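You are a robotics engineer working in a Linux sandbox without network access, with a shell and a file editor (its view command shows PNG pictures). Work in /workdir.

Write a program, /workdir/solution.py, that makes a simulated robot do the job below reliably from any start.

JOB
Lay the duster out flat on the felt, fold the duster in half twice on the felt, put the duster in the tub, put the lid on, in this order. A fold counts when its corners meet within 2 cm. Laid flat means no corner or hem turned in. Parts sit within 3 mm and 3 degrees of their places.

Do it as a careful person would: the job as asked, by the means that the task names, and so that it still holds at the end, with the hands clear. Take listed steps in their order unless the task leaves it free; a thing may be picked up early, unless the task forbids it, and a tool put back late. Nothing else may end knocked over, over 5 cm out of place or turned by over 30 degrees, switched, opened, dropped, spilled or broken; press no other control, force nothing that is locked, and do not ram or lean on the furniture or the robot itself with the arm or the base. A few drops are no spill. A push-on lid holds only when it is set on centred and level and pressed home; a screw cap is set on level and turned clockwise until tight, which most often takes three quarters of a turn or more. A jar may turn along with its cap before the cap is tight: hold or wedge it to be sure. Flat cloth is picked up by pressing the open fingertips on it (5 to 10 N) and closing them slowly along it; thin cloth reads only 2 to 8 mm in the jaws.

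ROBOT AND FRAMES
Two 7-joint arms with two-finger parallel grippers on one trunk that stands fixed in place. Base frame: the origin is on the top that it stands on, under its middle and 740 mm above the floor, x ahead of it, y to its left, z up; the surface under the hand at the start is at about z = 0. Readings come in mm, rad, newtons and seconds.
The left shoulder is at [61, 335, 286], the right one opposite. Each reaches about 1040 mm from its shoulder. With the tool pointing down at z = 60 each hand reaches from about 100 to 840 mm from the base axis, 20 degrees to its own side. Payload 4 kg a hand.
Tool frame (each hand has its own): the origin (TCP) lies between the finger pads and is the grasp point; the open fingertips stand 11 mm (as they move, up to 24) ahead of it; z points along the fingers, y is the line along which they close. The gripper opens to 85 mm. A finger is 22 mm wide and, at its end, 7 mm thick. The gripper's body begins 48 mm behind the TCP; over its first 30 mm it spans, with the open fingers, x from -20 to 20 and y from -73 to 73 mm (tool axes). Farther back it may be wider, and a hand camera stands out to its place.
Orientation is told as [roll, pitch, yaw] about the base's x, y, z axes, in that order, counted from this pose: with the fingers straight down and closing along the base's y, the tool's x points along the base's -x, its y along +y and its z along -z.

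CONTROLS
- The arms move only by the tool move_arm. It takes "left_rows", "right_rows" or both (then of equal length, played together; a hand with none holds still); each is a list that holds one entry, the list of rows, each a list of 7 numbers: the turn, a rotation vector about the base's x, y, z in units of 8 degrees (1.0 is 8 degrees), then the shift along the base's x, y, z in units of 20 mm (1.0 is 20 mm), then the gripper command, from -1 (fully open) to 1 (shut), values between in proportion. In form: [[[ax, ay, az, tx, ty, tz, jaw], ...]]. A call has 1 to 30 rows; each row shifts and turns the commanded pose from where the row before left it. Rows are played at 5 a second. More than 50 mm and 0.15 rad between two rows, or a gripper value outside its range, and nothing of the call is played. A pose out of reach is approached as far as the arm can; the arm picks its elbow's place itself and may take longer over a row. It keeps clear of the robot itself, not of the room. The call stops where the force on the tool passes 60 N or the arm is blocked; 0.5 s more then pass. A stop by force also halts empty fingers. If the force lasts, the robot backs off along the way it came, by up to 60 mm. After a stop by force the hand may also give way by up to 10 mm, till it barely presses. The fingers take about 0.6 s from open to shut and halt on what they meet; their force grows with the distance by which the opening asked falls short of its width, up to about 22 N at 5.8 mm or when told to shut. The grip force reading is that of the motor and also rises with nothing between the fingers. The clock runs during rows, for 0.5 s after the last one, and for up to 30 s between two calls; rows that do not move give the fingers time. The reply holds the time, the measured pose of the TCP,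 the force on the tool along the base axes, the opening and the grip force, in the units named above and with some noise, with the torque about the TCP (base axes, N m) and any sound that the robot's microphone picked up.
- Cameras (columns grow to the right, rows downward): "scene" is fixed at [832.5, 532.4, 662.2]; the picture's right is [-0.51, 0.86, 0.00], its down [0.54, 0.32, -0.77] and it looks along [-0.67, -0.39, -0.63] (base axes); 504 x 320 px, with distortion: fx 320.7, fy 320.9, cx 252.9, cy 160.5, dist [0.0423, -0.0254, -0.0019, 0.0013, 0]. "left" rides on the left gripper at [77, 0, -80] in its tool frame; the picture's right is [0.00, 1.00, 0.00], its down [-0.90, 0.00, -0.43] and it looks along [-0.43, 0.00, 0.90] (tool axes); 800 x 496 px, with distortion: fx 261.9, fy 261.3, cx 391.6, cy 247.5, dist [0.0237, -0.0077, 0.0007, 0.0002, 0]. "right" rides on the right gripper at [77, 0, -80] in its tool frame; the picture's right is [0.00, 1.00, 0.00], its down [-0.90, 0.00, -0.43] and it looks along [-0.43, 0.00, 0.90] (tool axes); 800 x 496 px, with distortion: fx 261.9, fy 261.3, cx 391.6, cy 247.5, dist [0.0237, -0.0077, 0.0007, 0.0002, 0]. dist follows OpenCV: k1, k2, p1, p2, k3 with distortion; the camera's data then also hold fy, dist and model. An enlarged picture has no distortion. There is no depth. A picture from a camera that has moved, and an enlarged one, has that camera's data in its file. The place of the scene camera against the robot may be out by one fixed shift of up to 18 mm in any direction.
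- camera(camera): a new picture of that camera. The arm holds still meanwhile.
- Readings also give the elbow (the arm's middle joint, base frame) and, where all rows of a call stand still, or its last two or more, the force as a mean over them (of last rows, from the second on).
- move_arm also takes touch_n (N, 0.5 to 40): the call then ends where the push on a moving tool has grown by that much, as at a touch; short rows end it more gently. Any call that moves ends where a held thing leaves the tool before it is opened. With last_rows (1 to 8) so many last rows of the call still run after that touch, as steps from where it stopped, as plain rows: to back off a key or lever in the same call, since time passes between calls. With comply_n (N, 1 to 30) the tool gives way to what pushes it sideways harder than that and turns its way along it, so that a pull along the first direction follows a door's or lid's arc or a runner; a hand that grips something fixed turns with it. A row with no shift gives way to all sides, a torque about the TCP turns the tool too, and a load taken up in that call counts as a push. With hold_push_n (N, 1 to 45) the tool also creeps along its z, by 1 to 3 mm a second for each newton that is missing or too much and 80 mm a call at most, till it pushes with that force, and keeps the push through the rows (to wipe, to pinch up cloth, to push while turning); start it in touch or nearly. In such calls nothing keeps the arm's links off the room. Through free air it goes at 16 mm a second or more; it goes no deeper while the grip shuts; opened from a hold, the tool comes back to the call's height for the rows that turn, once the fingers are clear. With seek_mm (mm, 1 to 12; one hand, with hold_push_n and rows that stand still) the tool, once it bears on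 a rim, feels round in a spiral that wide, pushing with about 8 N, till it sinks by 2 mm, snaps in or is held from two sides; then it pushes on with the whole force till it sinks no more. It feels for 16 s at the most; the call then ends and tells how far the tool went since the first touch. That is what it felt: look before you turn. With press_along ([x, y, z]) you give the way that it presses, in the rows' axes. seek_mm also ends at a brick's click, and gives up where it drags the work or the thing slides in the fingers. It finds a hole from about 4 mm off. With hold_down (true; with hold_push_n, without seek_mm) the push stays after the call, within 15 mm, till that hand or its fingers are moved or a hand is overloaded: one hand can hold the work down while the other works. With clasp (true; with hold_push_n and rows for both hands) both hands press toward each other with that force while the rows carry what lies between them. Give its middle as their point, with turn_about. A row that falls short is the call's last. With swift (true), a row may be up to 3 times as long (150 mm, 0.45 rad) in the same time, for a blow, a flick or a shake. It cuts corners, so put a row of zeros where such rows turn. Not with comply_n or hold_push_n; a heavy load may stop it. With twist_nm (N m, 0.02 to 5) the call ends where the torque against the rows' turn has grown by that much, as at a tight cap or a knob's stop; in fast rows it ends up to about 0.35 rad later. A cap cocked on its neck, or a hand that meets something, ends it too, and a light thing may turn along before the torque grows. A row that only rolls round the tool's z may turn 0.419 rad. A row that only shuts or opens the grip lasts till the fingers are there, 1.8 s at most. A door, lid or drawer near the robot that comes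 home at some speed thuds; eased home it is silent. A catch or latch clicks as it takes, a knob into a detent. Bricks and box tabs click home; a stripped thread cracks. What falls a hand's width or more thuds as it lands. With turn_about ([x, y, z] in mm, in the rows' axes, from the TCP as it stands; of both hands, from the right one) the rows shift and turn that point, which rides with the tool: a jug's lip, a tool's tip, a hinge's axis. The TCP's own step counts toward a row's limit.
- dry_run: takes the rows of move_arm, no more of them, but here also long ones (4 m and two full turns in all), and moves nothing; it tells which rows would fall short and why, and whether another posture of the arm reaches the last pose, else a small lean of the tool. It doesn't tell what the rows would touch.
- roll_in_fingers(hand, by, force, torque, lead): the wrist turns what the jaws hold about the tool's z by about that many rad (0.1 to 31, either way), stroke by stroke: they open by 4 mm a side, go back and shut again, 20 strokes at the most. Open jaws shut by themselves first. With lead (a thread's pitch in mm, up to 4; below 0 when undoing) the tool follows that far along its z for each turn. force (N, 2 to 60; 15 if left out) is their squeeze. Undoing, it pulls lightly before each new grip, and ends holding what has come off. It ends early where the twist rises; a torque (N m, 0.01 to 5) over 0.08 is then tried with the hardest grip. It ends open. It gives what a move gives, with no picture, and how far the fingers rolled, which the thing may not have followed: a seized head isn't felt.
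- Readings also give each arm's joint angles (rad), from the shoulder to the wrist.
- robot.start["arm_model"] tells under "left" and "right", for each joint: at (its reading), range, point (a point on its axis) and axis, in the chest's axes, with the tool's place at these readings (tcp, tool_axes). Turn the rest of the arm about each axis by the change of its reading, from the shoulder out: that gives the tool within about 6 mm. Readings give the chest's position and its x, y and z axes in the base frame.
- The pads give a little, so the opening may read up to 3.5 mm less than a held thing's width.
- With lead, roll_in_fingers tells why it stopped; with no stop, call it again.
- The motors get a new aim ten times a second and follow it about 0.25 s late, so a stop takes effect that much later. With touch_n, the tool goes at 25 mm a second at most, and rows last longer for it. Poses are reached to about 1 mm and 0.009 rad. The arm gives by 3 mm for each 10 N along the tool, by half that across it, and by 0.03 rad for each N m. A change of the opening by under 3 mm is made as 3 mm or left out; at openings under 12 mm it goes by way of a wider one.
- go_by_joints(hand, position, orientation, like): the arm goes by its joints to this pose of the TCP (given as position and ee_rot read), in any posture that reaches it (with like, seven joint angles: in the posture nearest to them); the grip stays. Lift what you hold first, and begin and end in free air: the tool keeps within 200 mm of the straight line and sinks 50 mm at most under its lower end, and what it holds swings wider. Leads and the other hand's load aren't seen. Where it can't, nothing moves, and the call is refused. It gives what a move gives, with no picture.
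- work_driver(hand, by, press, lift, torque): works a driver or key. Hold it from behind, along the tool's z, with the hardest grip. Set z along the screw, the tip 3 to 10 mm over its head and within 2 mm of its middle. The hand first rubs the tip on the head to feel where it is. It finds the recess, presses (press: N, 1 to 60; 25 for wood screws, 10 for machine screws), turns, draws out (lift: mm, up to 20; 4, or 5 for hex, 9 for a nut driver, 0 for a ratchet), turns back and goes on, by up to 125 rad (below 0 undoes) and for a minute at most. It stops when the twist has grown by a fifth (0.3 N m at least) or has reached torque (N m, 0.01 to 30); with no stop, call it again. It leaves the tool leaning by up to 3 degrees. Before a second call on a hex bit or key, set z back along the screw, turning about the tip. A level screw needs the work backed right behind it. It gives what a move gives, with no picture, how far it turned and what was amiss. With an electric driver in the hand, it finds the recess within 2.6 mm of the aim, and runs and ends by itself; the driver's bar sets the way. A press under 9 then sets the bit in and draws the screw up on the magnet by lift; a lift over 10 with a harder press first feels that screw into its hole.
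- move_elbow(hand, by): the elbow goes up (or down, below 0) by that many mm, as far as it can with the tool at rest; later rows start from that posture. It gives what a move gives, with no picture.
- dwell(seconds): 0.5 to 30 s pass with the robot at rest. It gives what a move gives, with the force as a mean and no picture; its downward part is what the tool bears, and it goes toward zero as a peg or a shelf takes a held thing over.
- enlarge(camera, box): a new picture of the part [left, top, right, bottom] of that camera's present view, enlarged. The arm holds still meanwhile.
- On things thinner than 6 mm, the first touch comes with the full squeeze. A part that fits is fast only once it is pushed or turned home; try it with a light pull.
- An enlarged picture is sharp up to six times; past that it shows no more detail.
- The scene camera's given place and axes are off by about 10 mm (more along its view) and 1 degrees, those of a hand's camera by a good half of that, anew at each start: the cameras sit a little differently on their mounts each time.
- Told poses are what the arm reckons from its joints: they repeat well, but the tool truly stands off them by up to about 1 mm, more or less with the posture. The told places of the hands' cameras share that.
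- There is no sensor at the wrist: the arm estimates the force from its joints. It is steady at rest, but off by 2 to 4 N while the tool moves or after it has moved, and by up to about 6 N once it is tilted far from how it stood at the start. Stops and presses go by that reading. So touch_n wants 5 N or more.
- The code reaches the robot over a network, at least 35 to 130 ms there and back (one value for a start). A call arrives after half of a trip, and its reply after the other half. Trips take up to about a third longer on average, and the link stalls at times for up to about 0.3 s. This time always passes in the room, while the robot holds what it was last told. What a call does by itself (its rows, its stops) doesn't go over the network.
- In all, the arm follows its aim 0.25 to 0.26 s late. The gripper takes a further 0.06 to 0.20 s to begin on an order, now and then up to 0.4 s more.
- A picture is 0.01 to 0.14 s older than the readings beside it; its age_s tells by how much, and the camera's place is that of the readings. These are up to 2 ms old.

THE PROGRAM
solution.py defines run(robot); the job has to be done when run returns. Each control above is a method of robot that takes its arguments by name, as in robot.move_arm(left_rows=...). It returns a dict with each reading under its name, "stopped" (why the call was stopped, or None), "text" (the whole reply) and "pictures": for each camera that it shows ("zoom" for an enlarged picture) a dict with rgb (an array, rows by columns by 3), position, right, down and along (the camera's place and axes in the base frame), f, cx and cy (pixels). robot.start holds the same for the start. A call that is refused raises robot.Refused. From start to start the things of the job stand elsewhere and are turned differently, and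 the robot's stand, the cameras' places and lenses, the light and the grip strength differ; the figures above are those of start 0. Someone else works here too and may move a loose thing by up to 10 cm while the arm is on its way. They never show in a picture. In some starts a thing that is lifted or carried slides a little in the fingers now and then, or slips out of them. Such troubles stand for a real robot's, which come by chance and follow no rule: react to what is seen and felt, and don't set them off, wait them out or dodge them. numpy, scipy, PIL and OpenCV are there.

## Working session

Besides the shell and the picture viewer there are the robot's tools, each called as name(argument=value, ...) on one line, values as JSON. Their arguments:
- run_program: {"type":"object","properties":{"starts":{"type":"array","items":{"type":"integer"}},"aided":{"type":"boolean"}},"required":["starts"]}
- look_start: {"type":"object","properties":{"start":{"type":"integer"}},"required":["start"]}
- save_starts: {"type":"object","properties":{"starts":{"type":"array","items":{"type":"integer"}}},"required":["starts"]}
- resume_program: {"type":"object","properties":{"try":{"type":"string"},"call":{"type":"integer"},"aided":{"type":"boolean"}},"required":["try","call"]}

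Start 0 reads:
t: 0.0
left_position: [393.6, 475.1, 319.6]
left_ee_rot: [-0.001, 0.0, 0.001]
left_contact_force: [0.0, 0.0, 0.0]
left_ft_torque: [0.0, 0.0, 0.0]
left_opening: 85.3
left_gripper_force: 0.1
left_joint angles: [0.255, 0.159, 0.792, 1.688, -0.117, 1.344, -2.585]
left_elbow: [130.0, 319.1, 701.1]
right_position: [376.1, -1.9, 279.6]
right_ee_rot: [0.0, 0.0, 0.0]
right_contact_force: [0.0, 0.0, 0.0]
right_ft_torque: [0.0, 0.0, 0.0]
right_opening: 85.3
right_gripper_force: 0.1
right_joint angles: [0.796, 0.375, -0.007, 1.48, 0.003, 1.286, 2.337]
right_elbow: [172.1, -223.9, 677.2]
chest position: [0.0, -0.1, 285.8]
chest axes: [[1.0, 0.0002, 0.0], [-0.0002, 1.0, 0.0], [0.0, 0.0, 1.0]]
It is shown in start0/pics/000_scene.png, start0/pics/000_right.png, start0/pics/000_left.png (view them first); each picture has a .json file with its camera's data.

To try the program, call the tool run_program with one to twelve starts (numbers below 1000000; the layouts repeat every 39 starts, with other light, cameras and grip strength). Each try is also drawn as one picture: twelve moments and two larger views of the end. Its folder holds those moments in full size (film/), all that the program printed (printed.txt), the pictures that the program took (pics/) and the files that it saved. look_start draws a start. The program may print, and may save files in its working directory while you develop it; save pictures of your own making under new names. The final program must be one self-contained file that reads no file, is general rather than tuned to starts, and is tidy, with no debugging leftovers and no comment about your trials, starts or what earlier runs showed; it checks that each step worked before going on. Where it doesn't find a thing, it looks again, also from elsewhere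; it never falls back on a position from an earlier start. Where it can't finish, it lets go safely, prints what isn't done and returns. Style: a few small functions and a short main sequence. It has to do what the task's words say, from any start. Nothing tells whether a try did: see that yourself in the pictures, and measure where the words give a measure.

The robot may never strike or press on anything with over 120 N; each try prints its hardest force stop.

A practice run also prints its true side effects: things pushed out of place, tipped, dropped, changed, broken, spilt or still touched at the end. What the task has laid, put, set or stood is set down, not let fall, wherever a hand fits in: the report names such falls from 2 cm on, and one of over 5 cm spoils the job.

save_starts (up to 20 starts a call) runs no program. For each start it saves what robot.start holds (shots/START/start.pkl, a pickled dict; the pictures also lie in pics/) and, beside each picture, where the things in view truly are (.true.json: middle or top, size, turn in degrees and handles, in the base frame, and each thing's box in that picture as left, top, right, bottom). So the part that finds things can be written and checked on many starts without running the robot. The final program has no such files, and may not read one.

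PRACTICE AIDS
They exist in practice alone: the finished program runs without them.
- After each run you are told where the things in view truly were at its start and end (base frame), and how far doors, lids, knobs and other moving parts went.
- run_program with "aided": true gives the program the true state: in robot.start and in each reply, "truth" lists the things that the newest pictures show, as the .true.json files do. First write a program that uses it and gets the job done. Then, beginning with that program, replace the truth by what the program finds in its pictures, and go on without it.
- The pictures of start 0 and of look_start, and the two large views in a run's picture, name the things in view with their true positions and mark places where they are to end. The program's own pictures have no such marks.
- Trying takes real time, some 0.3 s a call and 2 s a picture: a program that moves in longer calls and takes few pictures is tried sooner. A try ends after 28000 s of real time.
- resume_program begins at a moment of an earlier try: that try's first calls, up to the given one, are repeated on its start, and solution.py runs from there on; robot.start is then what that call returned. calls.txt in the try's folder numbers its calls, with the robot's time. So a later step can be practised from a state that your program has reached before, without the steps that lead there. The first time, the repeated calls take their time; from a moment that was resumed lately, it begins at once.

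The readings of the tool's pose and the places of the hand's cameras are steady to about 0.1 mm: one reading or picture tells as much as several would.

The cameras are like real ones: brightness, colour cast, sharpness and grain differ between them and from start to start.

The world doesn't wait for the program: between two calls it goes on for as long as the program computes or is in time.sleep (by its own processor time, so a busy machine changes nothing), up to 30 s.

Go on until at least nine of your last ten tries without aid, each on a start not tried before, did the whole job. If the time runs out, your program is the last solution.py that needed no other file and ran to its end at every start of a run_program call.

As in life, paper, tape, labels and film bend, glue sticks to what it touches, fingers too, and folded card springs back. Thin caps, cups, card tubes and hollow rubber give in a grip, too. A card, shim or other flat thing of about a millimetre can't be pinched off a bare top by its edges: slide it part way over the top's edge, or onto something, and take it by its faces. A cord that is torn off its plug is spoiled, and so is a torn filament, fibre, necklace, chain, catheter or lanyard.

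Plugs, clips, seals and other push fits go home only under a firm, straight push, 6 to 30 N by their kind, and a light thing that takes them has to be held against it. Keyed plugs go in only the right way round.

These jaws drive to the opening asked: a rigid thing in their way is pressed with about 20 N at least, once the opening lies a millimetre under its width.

```bash
cd /workdir; ls -laR . | head -50; cat start0/pics/*.json; nproc; free -g; python3 -c "import cv2, scipy, numpy; print(cv2.__version__, scipy.__version__, numpy.__version__)"
```

```text
.:
total 16
drwxr-xr-x  4 agent agent 4096 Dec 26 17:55 .
drwxr-xr-x 22 root  root  4096 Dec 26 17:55 ..
drwxr-xr-x  2 agent agent 4096 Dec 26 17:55 pics
drwxr-xr-x  3 agent agent 4096 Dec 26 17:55 start0

./pics:
total 8
drwxr-xr-x 2 agent agent 4096 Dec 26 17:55 .
drwxr-xr-x 4 agent agent 4096 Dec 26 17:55 ..

./start0:
total 12
drwxr-xr-x 3 agent agent 4096 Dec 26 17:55 .
drwxr-xr-x 4 agent agent 4096 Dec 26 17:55 ..
drwxr-xr-x 2 agent agent 4096 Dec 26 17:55 pics

./start0/pics:
total 1388
drwxr-xr-x 2 agent agent   4096 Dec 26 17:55 .
drwxr-xr-x 3 agent agent   4096 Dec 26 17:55 ..
-rw-r--r-- 1 agent agent    270 Jan  1  1970 000_left.json
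-rw-r--r-- 1 agent agent 585740 Jan  1  1970 000_left.png
-rw-r--r-- 1 agent agent    268 Jan  1  1970 000_right.json
-rw-r--r-- 1 agent agent 599278 Jan  1  1970 000_right.png
-rw-r--r-- 1 agent agent    271 Jan  1  1970 000_scene.json
-rw-r--r-- 1 agent agent 205087 Jan  1  1970 000_scene.png
{"position": [315.9, 475.3, 399.9], "right": [-0.0019, 1.0, -0.0015], "down": [0.903, 0.0024, 0.4297], "along": [0.4297, -0.0005, -0.903], "f": 261.9, "cx": 391.6, "cy": 247.5, "fy": 261.3, "dist": [0.0237, -0.0077, 0.0007, 0.0002, 0], "model": "radial", "age_s": 0.087}{"position": [298.7, -1.0, 358.5], "right": [-0.0008, 1.0, 0.0002], "down": [0.9031, 0.0007, 0.4293], "along": [0.4293, 0.0005, -0.9031], "f": 261.9, "cx": 391.6, "cy": 247.5, "fy": 261.3, "dist": [0.0237, -0.0077, 0.0007, 0.0002, 0], "model": "radial", "age_s": 0.09}{"position": [832.5, 532.4, 662.2], "right": [-0.51, 0.8602, 0.0], "down": [0.5444, 0.3228, -0.7742], "along": [-0.666, -0.3949, -0.6329], "f": 320.7, "cx": 252.9, "cy": 160.5, "fy": 320.9, "dist": [0.0423, -0.0254, -0.0019, 0.0013, 0], "model": "radial", "age_s": 0.079}2
               total        used        free      shared  buff/cache   available
Mem:               3           0           3           0           0           3
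Swap:              0           0           0
4.12.0 1.16.1 2.3.5
```

View /workdir/start0/pics/000_scene.png

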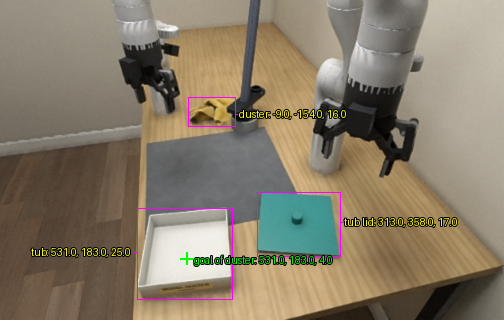

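View /workdir/start0/pics/000_right.png

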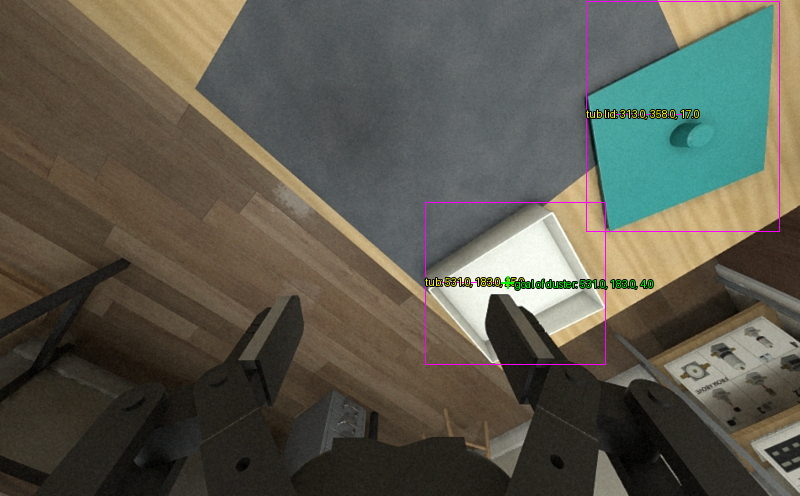

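View /workdir/start0/pics/000_left.png

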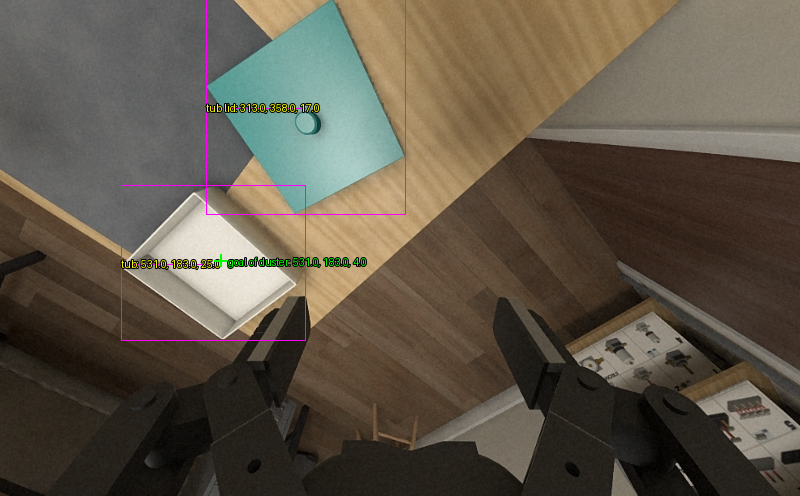

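save_starts(starts=[0,1,2,3,4,5,6,7,8,9,10,11,12,13,14,15,16,17,18,19])

```text
shots/0: start.pkl, pics/000_scene.true.json, pics/000_right.true.json, pics/000_left.true.json
shots/1: start.pkl, pics/000_scene.true.json, pics/000_right.true.json, pics/000_left.true.json
shots/2: start.pkl, pics/000_scene.true.json, pics/000_right.true.json, pics/000_left.true.json
shots/3: start.pkl, pics/000_scene.true.json, pics/000_right.true.json, pics/000_left.true.json
shots/4: start.pkl, pics/000_scene.true.json, pics/000_right.true.json, pics/000_left.true.json
shots/5: start.pkl, pics/000_scene.true.json, pics/000_right.true.json, pics/000_left.true.json
shots/6: start.pkl, pics/000_scene.true.json, pics/000_right.true.json, pics/000_left.true.json
shots/7: start.pkl, pics/000_scene.true.json, pics/000_right.true.json, pics/000_left.true.json
shots/8: start.pkl, pics/000_scene.true.json, pics/000_right.true.json, pics/000_left.true.json
shots/9: start.pkl, pics/000_scene.true.json, pics/000_right.true.json, pics/000_left.true.json
shots/10: start.pkl, pics/000_scene.true.json, pics/000_right.true.json, pics/000_left.true.json
shots/11: start.pkl, pics/000_scene.true.json, pics/000_right.true.json, pics/000_left.true.json
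shots/12: start.pkl, pics/000_scene.true.json, pics/000_right.true.json, pics/000_left.true.json
shots/13: start.pkl, pics/000_scene.true.json, pics/000_right.true.json, pics/000_left.true.json
shots/14: start.pkl, pics/000_scene.true.json, pics/000_right.true.json, pics/000_left.true.json
shots/15: start.pkl, pics/000_scene.true.json, pics/000_right.true.json, pics/000_left.true.json
shots/16: start.pkl, pics/000_scene.true.json, pics/000_right.true.json, pics/000_left.true.json
shots/17: start.pkl, pics/000_scene.true.json, pics/000_right.true.json, pics/000_left.true.json
shots/18: start.pkl, pics/000_scene.true.json, pics/000_right.true.json, pics/000_left.true.json
shots/19: start.pkl, pics/000_scene.true.json, pics/000_right.true.json, pics/000_left.true.json
```

```bash
cd /workdir; ls -R shots/0; cat shots/0/pics/*.true.json; python3 -c "
import pickle, pprint
s=pickle.load(open('shots/0/start.pkl','rb'))
for k,v in s.items():
    if k=='pictures':
        for c,p in v.items(): print(c,{a:(b if a!='rgb' else b.shape) for a,b in p.items()})
    else: print(k); pprint.pprint(v, width=200)
"
```

```text
shots/0:
pics
start.pkl

shots/0/pics:
000_left.json
000_left.png
000_left.true.json
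000_right.json
000_right.png
000_right.true.json
000_scene.json
000_scene.png
000_scene.true.json
{"time_s": 0.0, "things": [{"name": "duster", "centre": [-9.0, -154.0, 16.0], "corners": [[90.0, -181.0, 10.0], [52.0, -79.0, 4.0], [-133.0, -103.0, 7.0], [-77.0, -203.0, 10.0]], "top_z": 56.0, "own_corners": [[81.0, -175.0, 1.0], [29.0, -241.0, 6.0], [-81.0, -88.0, 1.0], [52.0, -79.0, 4.0]], "lies_open": 0.28}, {"name": "felt", "top": [262.0, 64.0, 0.0], "size": [420.0, 420.0], "yaw": 45.0}, {"name": "duster tub", "top": [531.0, 183.0, 4.0], "size": [184.0, 184.0], "yaw": 128.0}, {"name": "tub", "centre": [531.0, 183.0, 25.0], "size": [190.0, 190.0, 50.0], "yaw": 128.0, "tilt": 0, "foot_top_z": [0.0, 50.0], "box": [121, 185, 305, 340]}, {"name": "tub lid", "centre": [313.0, 358.0, 17.0], "size": [192.0, 192.0, 34.0], "yaw": 27.0, "tilt": 0, "foot_top_z": [0.0, 34.0], "box": [206, -2, 405, 214]}]}{"time_s": 0.0, "things": [{"name": "duster", "centre": [-9.0, -154.0, 16.0], "corners": [[90.0, -181.0, 10.0], [52.0, -79.0, 4.0], [-133.0, -103.0, 7.0], [-77.0, -203.0, 10.0]], "top_z": 56.0, "own_corners": [[81.0, -175.0, 1.0], [29.0, -241.0, 6.0], [-81.0, -88.0, 1.0], [52.0, -79.0, 4.0]], "lies_open": 0.28}, {"name": "felt", "top": [262.0, 64.0, 0.0], "size": [420.0, 420.0], "yaw": 45.0}, {"name": "duster tub", "top": [531.0, 183.0, 4.0], "size": [184.0, 184.0], "yaw": 128.0}, {"name": "tub", "centre": [531.0, 183.0, 25.0], "size": [190.0, 190.0, 50.0], "yaw": 128.0, "tilt": 0, "foot_top_z": [0.0, 50.0], "box": [425, 202, 605, 364]}, {"name": "tub lid", "centre": [313.0, 358.0, 17.0], "size": [192.0, 192.0, 34.0], "yaw": 27.0, "tilt": 0, "foot_top_z": [0.0, 34.0], "box": [586, 1, 779, 231]}]}{"time_s": 0.0, "things": [{"name": "duster", "centre": [-9.0, -154.0, 16.0], "corners":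 [[90.0, -181.0, 10.0], [52.0, -79.0, 4.0], [-133.0, -103.0, 7.0], [-77.0, -203.0, 10.0]], "top_z": 56.0, "own_corners": [[81.0, -175.0, 1.0], [29.0, -241.0, 6.0], [-81.0, -88.0, 1.0], [52.0, -79.0, 4.0]], "lies_open": 0.28, "box": [188, 97, 235, 126]}, {"name": "felt", "top": [262.0, 64.0, 0.0], "size": [420.0, 420.0], "yaw": 45.0}, {"name": "duster tub", "top": [531.0, 183.0, 4.0], "size": [184.0, 184.0], "yaw": 128.0}, {"name": "tub", "centre": [531.0, 183.0, 25.0], "size": [190.0, 190.0, 50.0], "yaw": 128.0, "tilt": 0, "foot_top_z": [0.0, 50.0], "box": [137, 208, 232, 299]}, {"name": "tub lid", "centre": [313.0, 358.0, 17.0], "size": [192.0, 192.0, 34.0], "yaw": 27.0, "tilt": 0, "foot_top_z": [0.0, 34.0], "box": [257, 192, 340, 256]}]}stopped
None
text
('t: 0.0\n'
 'left_position: [393.6, 475.1, 319.6]\n'
 'left_ee_rot: [-0.001, 0.0, 0.001]\n'
 'left_contact_force: [0.0, 0.0, 0.0]\n'
 'left_ft_torque: [0.0, 0.0, 0.0]\n'
 'left_opening: 85.3\n'
 'left_gripper_force: 0.1\n'
 'left_joint angles: [0.255, 0.159, 0.792, 1.688, -0.117, 1.344, -2.585]\n'
 'left_elbow: [130.0, 319.1, 701.1]\n'
 'right_position: [376.1, -1.9, 279.6]\n'
 'right_ee_rot: [0.0, 0.0, 0.0]\n'
 'right_contact_force: [0.0, 0.0, 0.0]\n'
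 'right_ft_torque: [0.0, 0.0, 0.0]\n'
 'right_opening: 85.3\n'
 'right_gripper_force: 0.1\n'
 'right_joint angles: [0.796, 0.375, -0.007, 1.48, 0.003, 1.286, 2.337]\n'
 'right_elbow: [172.1, -223.9, 677.2]\n'
 'chest position: [0.0, -0.1, 285.8]\n'
 'chest axes: [[1.0, 0.0002, 0.0], [-0.0002, 1.0, 0.0], [0.0, 0.0, 1.0]]')
t
0.0
left_position
[393.6, 475.1, 319.6]
left_ee_rot
[-0.001, 0.0, 0.001]
left_contact_force
[0.0, 0.0, 0.0]
left_ft_torque
[0.0, 0.0, 0.0]
left_opening
85.3
left_gripper_force
0.1
left_joint angles
[0.255, 0.159, 0.792, 1.688, -0.117, 1.344, -2.585]
left_elbow
[130.0, 319.1, 701.1]
right_position
[376.1, -1.9, 279.6]
right_ee_rot
[0.0, 0.0, 0.0]
right_contact_force
[0.0, 0.0, 0.0]
right_ft_torque
[0.0, 0.0, 0.0]
right_opening
85.3
right_gripper_force
0.1
right_joint angles
[0.796, 0.375, -0.007, 1.48, 0.003, 1.286, 2.337]
right_elbow
[172.1, -223.9, 677.2]
chest position
[0.0, -0.1, 285.8]
chest axes
[[1.0, 0.0002, 0.0], [-0.0002, 1.0, 0.0], [0.0, 0.0, 1.0]]
scene {'position': array([832.5, 532.4, 662.2]), 'right': array([-0.51  ,  0.8602,  0.    ]), 'down': array([ 0.5444,  0.3228, -0.7742]), 'along': array([-0.666 , -0.3949, -0.6329]), 'f': 320.7, 'cx': 252.9, 'cy': 160.5, 'fy': 320.9, 'dist': array([ 0.0423, -0.0254, -0.0019,  0.0013,  0.    ]), 'model': 'radial', 'age_s': 0.079, 'rgb': (320, 504, 3)}
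right {'position': array([298.7,  -1. , 358.5]), 'right': array([-8.e-04,  1.e+00,  2.e-04]), 'down': array([9.031e-01, 7.000e-04, 4.293e-01]), 'along': array([ 4.293e-01,  5.000e-04, -9.031e-01]), 'f': 261.9, 'cx': 391.6, 'cy': 247.5, 'fy': 261.3, 'dist': array([ 0.0237, -0.0077,  0.0007,  0.0002,  0.    ]), 'model': 'radial', 'age_s': 0.09, 'rgb': (496, 800, 3)}
left {'position': array([315.9, 475.3, 399.9]), 'right': array([-0.0019,  1.    , -0.0015]), 'down': array([0.903 , 0.0024, 0.4297]), 'along': array([ 4.297e-01, -5.000e-04, -9.030e-01]), 'f': 261.9, 'cx': 391.6, 'cy': 247.5, 'fy': 261.3, 'dist': array([ 0.0237, -0.0077,  0.0007,  0.0002,  0.    ]), 'model': 'radial', 'age_s': 0.087, 'rgb': (496, 800, 3)}
arm_model
{'left': {'at': [0.25447, 0.1583, 0.79238, 1.68791, -0.11729, 1.34408, -2.58431],
          'axis': [[0.0, 0.0, -1.0], [0.2517, 0.9678, 0.0], [0.1525, -0.0397, 0.9875], [-0.5038, 0.8565, 0.1122], [0.8266, 0.5157, -0.2253], [-0.5297, 0.8482, -0.0018], [0.0005, -0.0018, -1.0]],
          'point': [[60.0, 330.0, -128.3], [61.4, 335.2, 0.0], [95.0, 333.0, 207.8], [130.4, 319.2, 414.8], [305.9, 421.3, 367.2], [393.5, 475.7, 343.3], [393.7, 475.3, 175.8]],
          'range': [[-3.05433, 3.05433], [-2.19911, 2.19911], [-3.05433, 3.05433], [0.03491, 2.53073], [-3.05433, 3.05433], [-2.04204, 2.04204], [-3.05433, 3.05433]],
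          'slides': [False, False, False, False, False, False, False],
          'tcp': [393.8, 475.0, 33.8],
          'tool_axes': [[-1.0, -0.001, -0.0005], [-0.001, 1.0, -0.0018], [0.0005, -0.0018, -1.0]]},
 'right': {'at': [0.79604, 0.37525, -0.00733, 1.48039, 0.00279, 1.28613, 2.33787],
           'axis': [[0.0, 0.0, 1.0], [-0.7146, 0.6995, 0.0], [-0.2564, -0.2619, -0.9304], [-0.7194, 0.6946, 0.0027], [-0.6661, -0.691, 0.2809], [-0.7199, 0.694, 0.0], [0.0001, 0.0001, 1.0]],
           'point': [[60.0, -330.0, -128.3], [63.8, -333.8, 0.0], [122.3, -283.1, 195.8], [171.7, -223.6, 391.5], [305.9, -75.2, 333.0], [376.4, -1.8, 303.2], [376.2, -1.7, 135.8]],
           'range': [[-3.05433, 3.05433], [-2.19911, 2.19911], [-3.05433, 3.05433], [0.03491, 2.53073], [-3.05433, 3.05433], [-2.04204, 2.04204], [-3.05433, 3.05433]],
           'slides': [False, False, False, False, False, False, False],
           'tcp': [376.2, -1.7, -6.3],
           'tool_axes': [[-1.0, 0.0, 0.0001], [0.0, 1.0, -0.0001], [-0.0001, -0.0001, -1.0]]}}
```

save_starts(starts=[20,21,22,23,24,25,26,27,28,29,30,31,32,33,34,35,36,37,38,39])

```text
shots/20: start.pkl, pics/000_scene.true.json, pics/000_right.true.json, pics/000_left.true.json
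shots/21: start.pkl, pics/000_scene.true.json, pics/000_right.true.json, pics/000_left.true.json
shots/22: start.pkl, pics/000_scene.true.json, pics/000_right.true.json, pics/000_left.true.json
shots/23: start.pkl, pics/000_scene.true.json, pics/000_right.true.json, pics/000_left.true.json
shots/24: start.pkl, pics/000_scene.true.json, pics/000_right.true.json, pics/000_left.true.json
shots/25: start.pkl, pics/000_scene.true.json, pics/000_right.true.json, pics/000_left.true.json
shots/26: start.pkl, pics/000_scene.true.json, pics/000_right.true.json, pics/000_left.true.json
shots/27: start.pkl, pics/000_scene.true.json, pics/000_right.true.json, pics/000_left.true.json
shots/28: start.pkl, pics/000_scene.true.json, pics/000_right.true.json, pics/000_left.true.json
shots/29: start.pkl, pics/000_scene.true.json, pics/000_right.true.json, pics/000_left.true.json
shots/30: start.pkl, pics/000_scene.true.json, pics/000_right.true.json, pics/000_left.true.json
shots/31: start.pkl, pics/000_scene.true.json, pics/000_right.true.json, pics/000_left.true.json
shots/32: start.pkl, pics/000_scene.true.json, pics/000_right.true.json, pics/000_left.true.json
shots/33: start.pkl, pics/000_scene.true.json, pics/000_right.true.json, pics/000_left.true.json
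shots/34: start.pkl, pics/000_scene.true.json, pics/000_right.true.json, pics/000_left.true.json
shots/35: start.pkl, pics/000_scene.true.json, pics/000_right.true.json, pics/000_left.true.json
shots/36: start.pkl, pics/000_scene.true.json, pics/000_right.true.json, pics/000_left.true.json
shots/37: start.pkl, pics/000_scene.true.json, pics/000_right.true.json, pics/000_left.true.json
shots/38: start.pkl, pics/000_scene.true.json, pics/000_right.true.json, pics/000_left.true.json
shots/39: start.pkl, pics/000_scene.true.json, pics/000_right.true.json, pics/000_left.true.json
```

```bash
cd /workdir; mkdir -p dev view; cat > dev/sheet.py <<'E'
import pickle, json, numpy as np, cv2
for k in range(0,40,20):
    ims=[]
    for s in range(k,k+20):
        st=pickle.load(open(f'shots/{s}/start.pkl','rb'))
        im=st['pictures']['scene']['rgb'].copy()
        im=cv2.resize(im,(504,320))
        cv2.putText(im,str(s),(5,20),0,0.7,(255,0,0),2)
        ims.append(im)
    sh=np.vstack([np.hstack(ims[i:i+4]) for i in range(0,20,4)])
    cv2.imwrite(f'view/sheet{k}.png',sh[...,::-1])
for s in range(40):
    st=pickle.load(open(f'shots/{s}/start.pkl','rb'))
    th={}
    for c in ('scene','left','right'):
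        for t in json.load(open(f'shots/{s}/pics/000_{c}.true.json'))['things']: th[t['name']]=t
    o=[]
    for n,t in th.items():
        if n=='duster': o.append(f"D {t['centre']} top {t['top_z']} op {t['lies_open']}")
        elif n=='felt': o.append(f"F {t['top']} {t['size'][0]} y{t['yaw']}")
        elif n=='tub': o.append(f"T {t['centre']} {t['size']} y{t['yaw']}")
        elif n=='tub lid': o.append(f"L {t['centre']} {t['size']} y{t['yaw']}")
        elif n!='duster tub': o.append(str(t))
    print(s,' | '.join(o).replace('.0',''))
E
python3 dev/sheet.py
```

```text
0 D [-9, -154, 16] top 56 op 0.28 | F [262, 64, 0] 420 y45 | T [531, 183, 25] [190, 190, 50] y128 | L [313, 358, 17] [192, 192, 34] y27
1 D [-148, 120, 18] top 61 op 0.27 | F [134, -191, 0] 420 y-45 | T [278, -461, 25] [190, 190, 50] y129 | L [447, -245, 17] [192, 192, 34] y-117
2 D [199, 77, 17] top 63 op 0.29 | F [474, 276, 0] 420 y45 | T [768, 477, 25] [190, 190, 50] y46 | L [545, 630, 17] [192, 192, 34] y-54
3 D [198, 102, 16] top 59 op 0.26 | F [474, 276, 0] 420 y45 | T [730, 424, 25] [190, 190, 50] y50 | L [480, 622, 17] [192, 192, 34] y-123
4 D [242, 443, 17] top 63 op 0.26 | F [160, 70, 0] 420 y-90 | T [64, -166, 25] [190, 190, 50] y90 | L [413, -197, 17] [192, 192, 34] y152
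5 D [-101, -161, 16] top 56 op 0.27 | F [262, 64, 0] 420 y45 | T [517, 169, 25] [190, 190, 50] y37 | L [263, 504, 17] [192, 192, 34] y76
6 D [-54, -112, 15] top 65 op 0.27 | F [262, 64, 0] 420 y45 | T [514, 185, 25] [190, 190, 50] y55 | L [307, 389, 17] [192, 192, 34] y-67
7 D [235, 132, 16] top 58 op 0.27 | F [544, 346, 0] 420 y45 | T [744, 489, 25] [190, 190, 50] y54 | L [565, 681, 17] [192, 192, 34] y-139
8 D [253, -220, 16] top 57 op 0.26 | F [417, -474, 0] 420 y-45 | T [603, -748, 25] [190, 190, 50] y51 | L [782, -469, 17] [192, 192, 34] y-114
9 D [-87, -156, 17] top 63 op 0.29 | F [262, 64, 0] 420 y45 | T [584, 226, 25] [190, 190, 50] y48 | L [325, 392, 17] [192, 192, 34] y85
10 D [8, -170, 15] top 54 op 0.27 | F [262, 64, 0] 420 y45 | T [519, 230, 25] [190, 190, 50] y44 | L [274, 375, 17] [192, 192, 34] y66
11 D [-19, -164, 17] top 60 op 0.25 | F [262, 64, 0] 420 y45 | T [562, 261, 25] [190, 190, 50] y48 | L [302, 382, 17] [192, 192, 34] y-149
12 D [196, 121, 17] top 59 op 0.25 | F [474, 276, 0] 420 y45 | T [760, 438, 25] [190, 190, 50] y44 | L [449, 588, 17] [192, 192, 34] y120
13 D [178, 128, 17] top 61 op 0.27 | F [474, 276, 0] 420 y45 | T [756, 444, 25] [190, 190, 50] y134 | L [464, 587, 17] [192, 192, 34] y-157
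14 D [205, 68, 17] top 65 op 0.28 | F [474, 276, 0] 420 y45 | T [724, 378, 25] [190, 190, 50] y-41 | L [499, 596, 17] [192, 192, 34] y-126
15 D [176, 56, 16] top 62 op 0.27 | F [474, 276, 0] 420 y45 | T [737, 459, 25] [190, 190, 50] y53 | L [426, 598, 17] [192, 192, 34] y-125
16 D [154, 93, 16] top 51 op 0.26 | F [474, 276, 0] 420 y45 | T [733, 470, 25] [190, 190, 50] y41 | L [461, 622, 17] [192, 192, 34] y-101
17 D [-36, -181, 16] top 52 op 0.26 | F [262, 64, 0] 420 y45 | T [513, 195, 25] [190, 190, 50] y53 | L [269, 378, 17] [192, 192, 34] y35
18 D [183, 77, 17] top 63 op 0.27 | F [474, 276, 0] 420 y45 | T [743, 408, 25] [190, 190, 50] y135 | L [493, 632, 17] [192, 192, 34] y112
19 D [199, 128, 13] top 41 op 0.28 | F [474, 276, 0] 420 y45 | T [727, 382, 25] [190, 190, 50] y42 | L [438, 592, 17] [192, 192, 34] y43
20 D [150, -48, 16] top 47 op 0.25 | F [403, 205, 0] 420 y45 | T [648, 342, 25] [190, 190, 50] y53 | L [413, 512, 17] [192, 192, 34] y80
21 D [192, -4, 17] top 61 op 0.26 | F [474, 276, 0] 420 y45 | T [738, 358, 25] [190, 190, 50] y139 | L [461, 581, 17] [192, 192, 34] y-172
22 D [190, 95, 16] top 63 op 0.27 | F [474, 276, 0] 420 y45 | T [773, 429, 25] [190, 190, 50] y51 | L [537, 570, 17] [192, 192, 34] y-167
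23 D [240, 100, 20] top 62 op 0.2 | F [474, 276, 0] 420 y45 | T [772, 433, 25] [190, 190, 50] y54 | L [519, 572, 17] [192, 192, 34] y93
24 D [169, 86, 18] top 62 op 0.26 | F [474, 276, 0] 420 y45 | T [711, 378, 25] [190, 190, 50] y-35 | L [441, 579, 17] [192, 192, 34] y58
25 D [-18, -142, 16] top 57 op 0.28 | F [332, 134, 0] 420 y45 | T [598, 263, 25] [190, 190, 50] y45 | L [341, 523, 17] [192, 192, 34] y-158
26 D [182, 41, 16] top 62 op 0.25 | F [474, 276, 0] 420 y45 | T [682, 392, 25] [190, 190, 50] y69 | L [514, 621, 17] [192, 192, 34] y74
27 D [-13, -195, 16] top 52 op 0.27 | F [262, 64, 0] 420 y45 | T [537, 230, 25] [190, 190, 50] y-124 | L [329, 434, 17] [192, 192, 34] y-104
28 D [-103, -186, 16] top 57 op 0.27 | F [262, 64, 0] 420 y45 | T [513, 213, 25] [190, 190, 50] y-49 | L [322, 431, 17] [192, 192, 34] y-22
29 D [169, 101, 17] top 61 op 0.26 | F [474, 276, 0] 420 y45 | T [735, 441, 25] [190, 190, 50] y-54 | L [522, 641, 17] [192, 192, 34] y164
30 D [155, 78, 18] top 58 op 0.24 | F [474, 276, 0] 420 y45 | T [744, 452, 25] [190, 190, 50] y59 | L [485, 679, 17] [192, 192, 34] y-55
31 D [246, 42, 16] top 47 op 0.27 | F [474, 276, 0] 420 y45 | T [756, 464, 25] [190, 190, 50] y56 | L [441, 635, 17] [192, 192, 34] y-115
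32 D [-76, -179, 16] top 55 op 0.26 | F [262, 64, 0] 420 y45 | T [471, 169, 25] [190, 190, 50] y176 | L [291, 409, 17] [192, 192, 34] y-156
33 D [-24, -183, 16] top 61 op 0.27 | F [262, 64, 0] 420 y45 | T [525, 171, 25] [190, 190, 50] y44 | L [306, 359, 17] [192, 192, 34] y18
34 D [235, 52, 16] top 64 op 0.27 | F [474, 276, 0] 420 y45 | T [693, 392, 25] [190, 190, 50] y165 | L [524, 673, 17] [192, 192, 34] y53
35 D [202, 91, 16] top 66 op 0.26 | F [474, 276, 0] 420 y45 | T [716, 386, 25] [190, 190, 50] y31 | L [577, 627, 17] [192, 192, 34] y-27
36 D [-74, -140, 16] top 51 op 0.27 | F [262, 64, 0] 420 y45 | T [565, 209, 25] [190, 190, 50] y137 | L [310, 355, 17] [192, 192, 34] y2
37 D [240, 31, 16] top 65 op 0.25 | F [474, 276, 0] 420 y45 | T [694, 457, 25] [190, 190, 50] y161 | L [441, 676, 17] [192, 192, 34] y52
38 D [-14, -174, 16] top 59 op 0.24 | F [262, 64, 0] 420 y45 | T [552, 212, 25] [190, 190, 50] y42 | L [316, 414, 17] [192, 192, 34] y-126
39 D [-9, -154, 16] top 56 op 0.28 | F [262, 64, 0] 420 y45 | T [531, 183, 25] [190, 190, 50] y128 | L [313, 358, 17] [192, 192, 34] y27
```

View /workdir/view/sheet0.png

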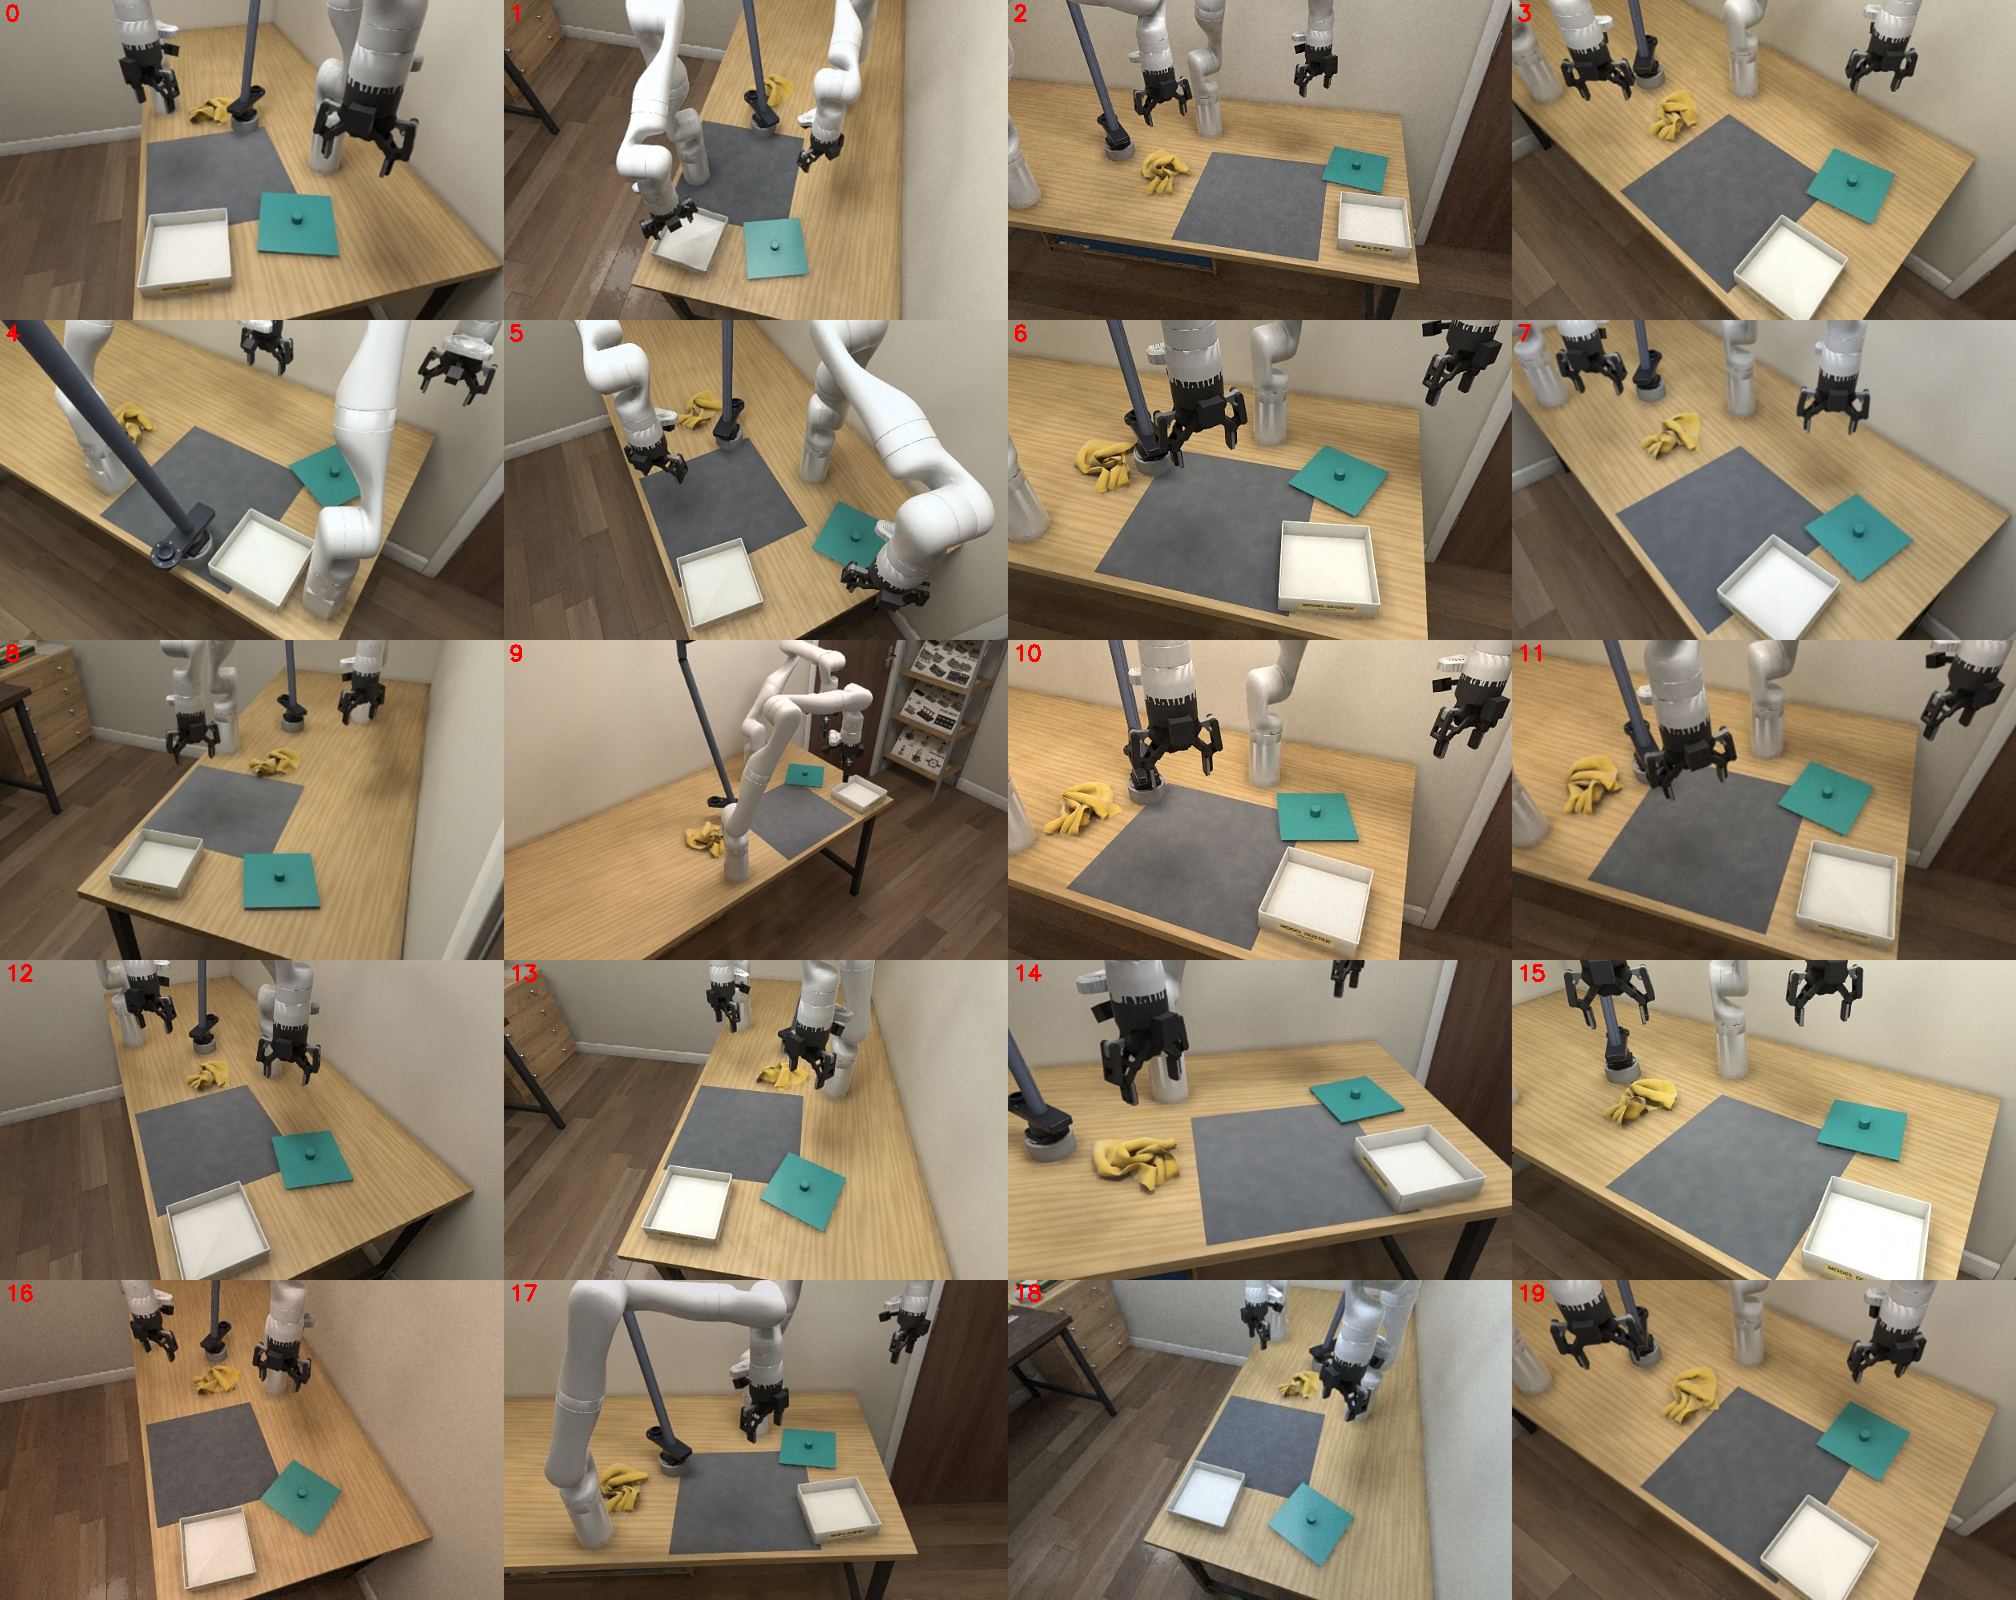

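View /workdir/view/sheet20.png

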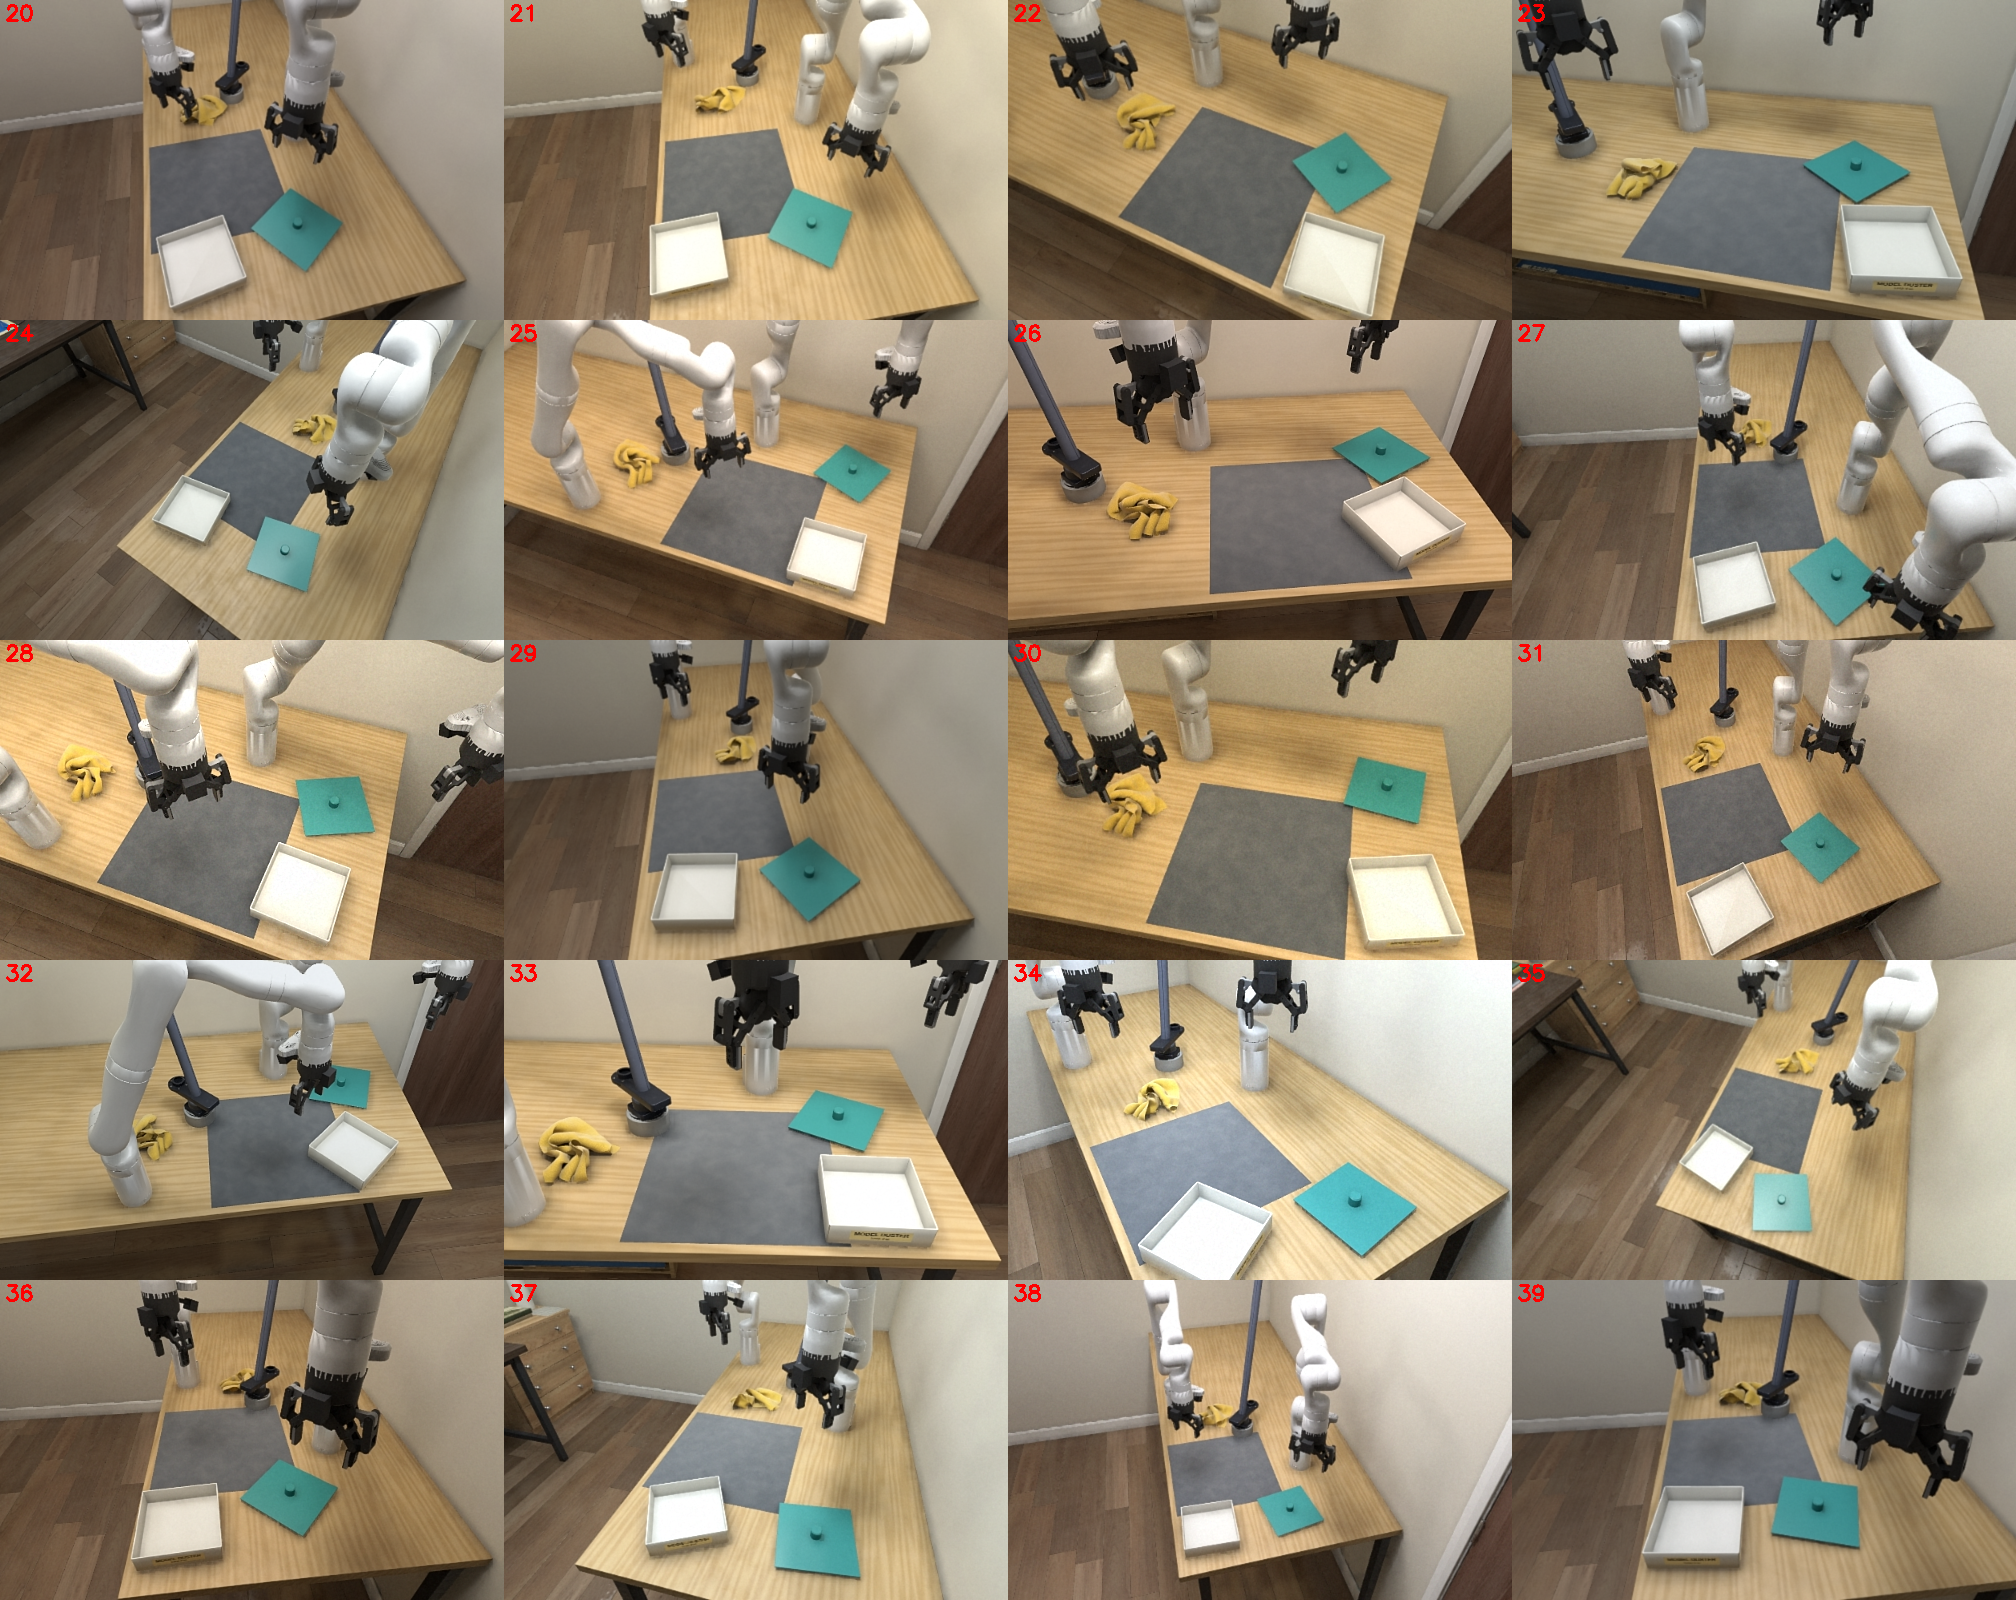

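```bash
cd /workdir; cat > solution.py <<'E'
import os, time
import numpy as np
from scipy.spatial.transform import Rotation as Rot
R0=np.diag([-1.,1,-1])
def ori(rpy): return Rot.from_euler('xyz',rpy).as_matrix()@R0
class B:
    def __init__(s,robot):
        s.r=robot; s.last=robot.start; s.jaw={'left':-1,'right':-1}
    def pose(s,h): return np.array(s.last[h+'_position']),ori(s.last[h+'_ee_rot'])
    def go(s,h,p,rpy=None,jaw=None,step=40,**kw):
        p0,Ra=s.pose(h); Rb=Ra if rpy is None else ori(rpy)
        if jaw is not None: s.jaw[h]=jaw
        rv=Rot.from_matrix(Rb@Ra.T).as_rotvec(); d=np.array(p)-p0
        n=int(max(1,np.ceil(np.linalg.norm(d)/step),np.ceil(np.linalg.norm(rv)/0.14)))
        row=list(np.degrees(rv)/8/n)+list(d/20/n)+[s.jaw[h]]
        while n>0:
            t=time.time()
            s.last=s.r.move_arm(**{h+'_rows':[[row]*min(n,30)]},**kw); n-=30
            print(round(time.time()-t,1),s.last['t'],s.last['stopped'],s.last[h+'_position'],s.last[h+'_contact_force'],s.last[h+'_opening'],list(s.last['pictures']))
def run(robot):
    print(os.getcwd(),os.listdir('.'))
    b=B(robot)
    tr={t['name']:t for t in robot.start['truth']}
    print(tr)
    c=np.array(tr['duster']['centre'])
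    b.go('right',[c[0]+60,c[1],200],[0,0.3,0])
    print(b.last['text']); print(b.last.keys())
    t=time.time(); r=robot.camera(camera='right'); print(time.time()-t,r['t'])
    t=time.time(); r=robot.enlarge(camera='right',box=[250,60,550,260]); print(time.time()-t,r['t'],r['text'])
    print({k:(v if k!='rgb' else v.shape) for k,v in r['pictures']['zoom'].items()})
    b.go('right',[c[0],c[1],120],[0,0,0])
    b.go('right',[c[0],c[1],0],touch_n=7,step=10)
    b.go('right',b.pose('right')[0],jaw=1)
    b.go('right',b.pose('right')[0],jaw=1)
    b.go('right',[c[0]+100,c[1],380],[0,0,0])
    r=robot.camera(camera='scene'); print(r['truth'])
    r=robot.camera(camera='right')
    b.go('right',[430,240,380],[0,0,0])
    b.go('right',[430,240,60],[0,0,0])
    b.go('right',b.pose('right')[0],jaw=-1)
    b.go('right',[430,240,250],[0,0.3,0])
    r=robot.camera(camera='right');print(r['truth'])
    r=robot.enlarge(camera='right',box=[250,60,550,260])
E
```

```text
(no output)
```

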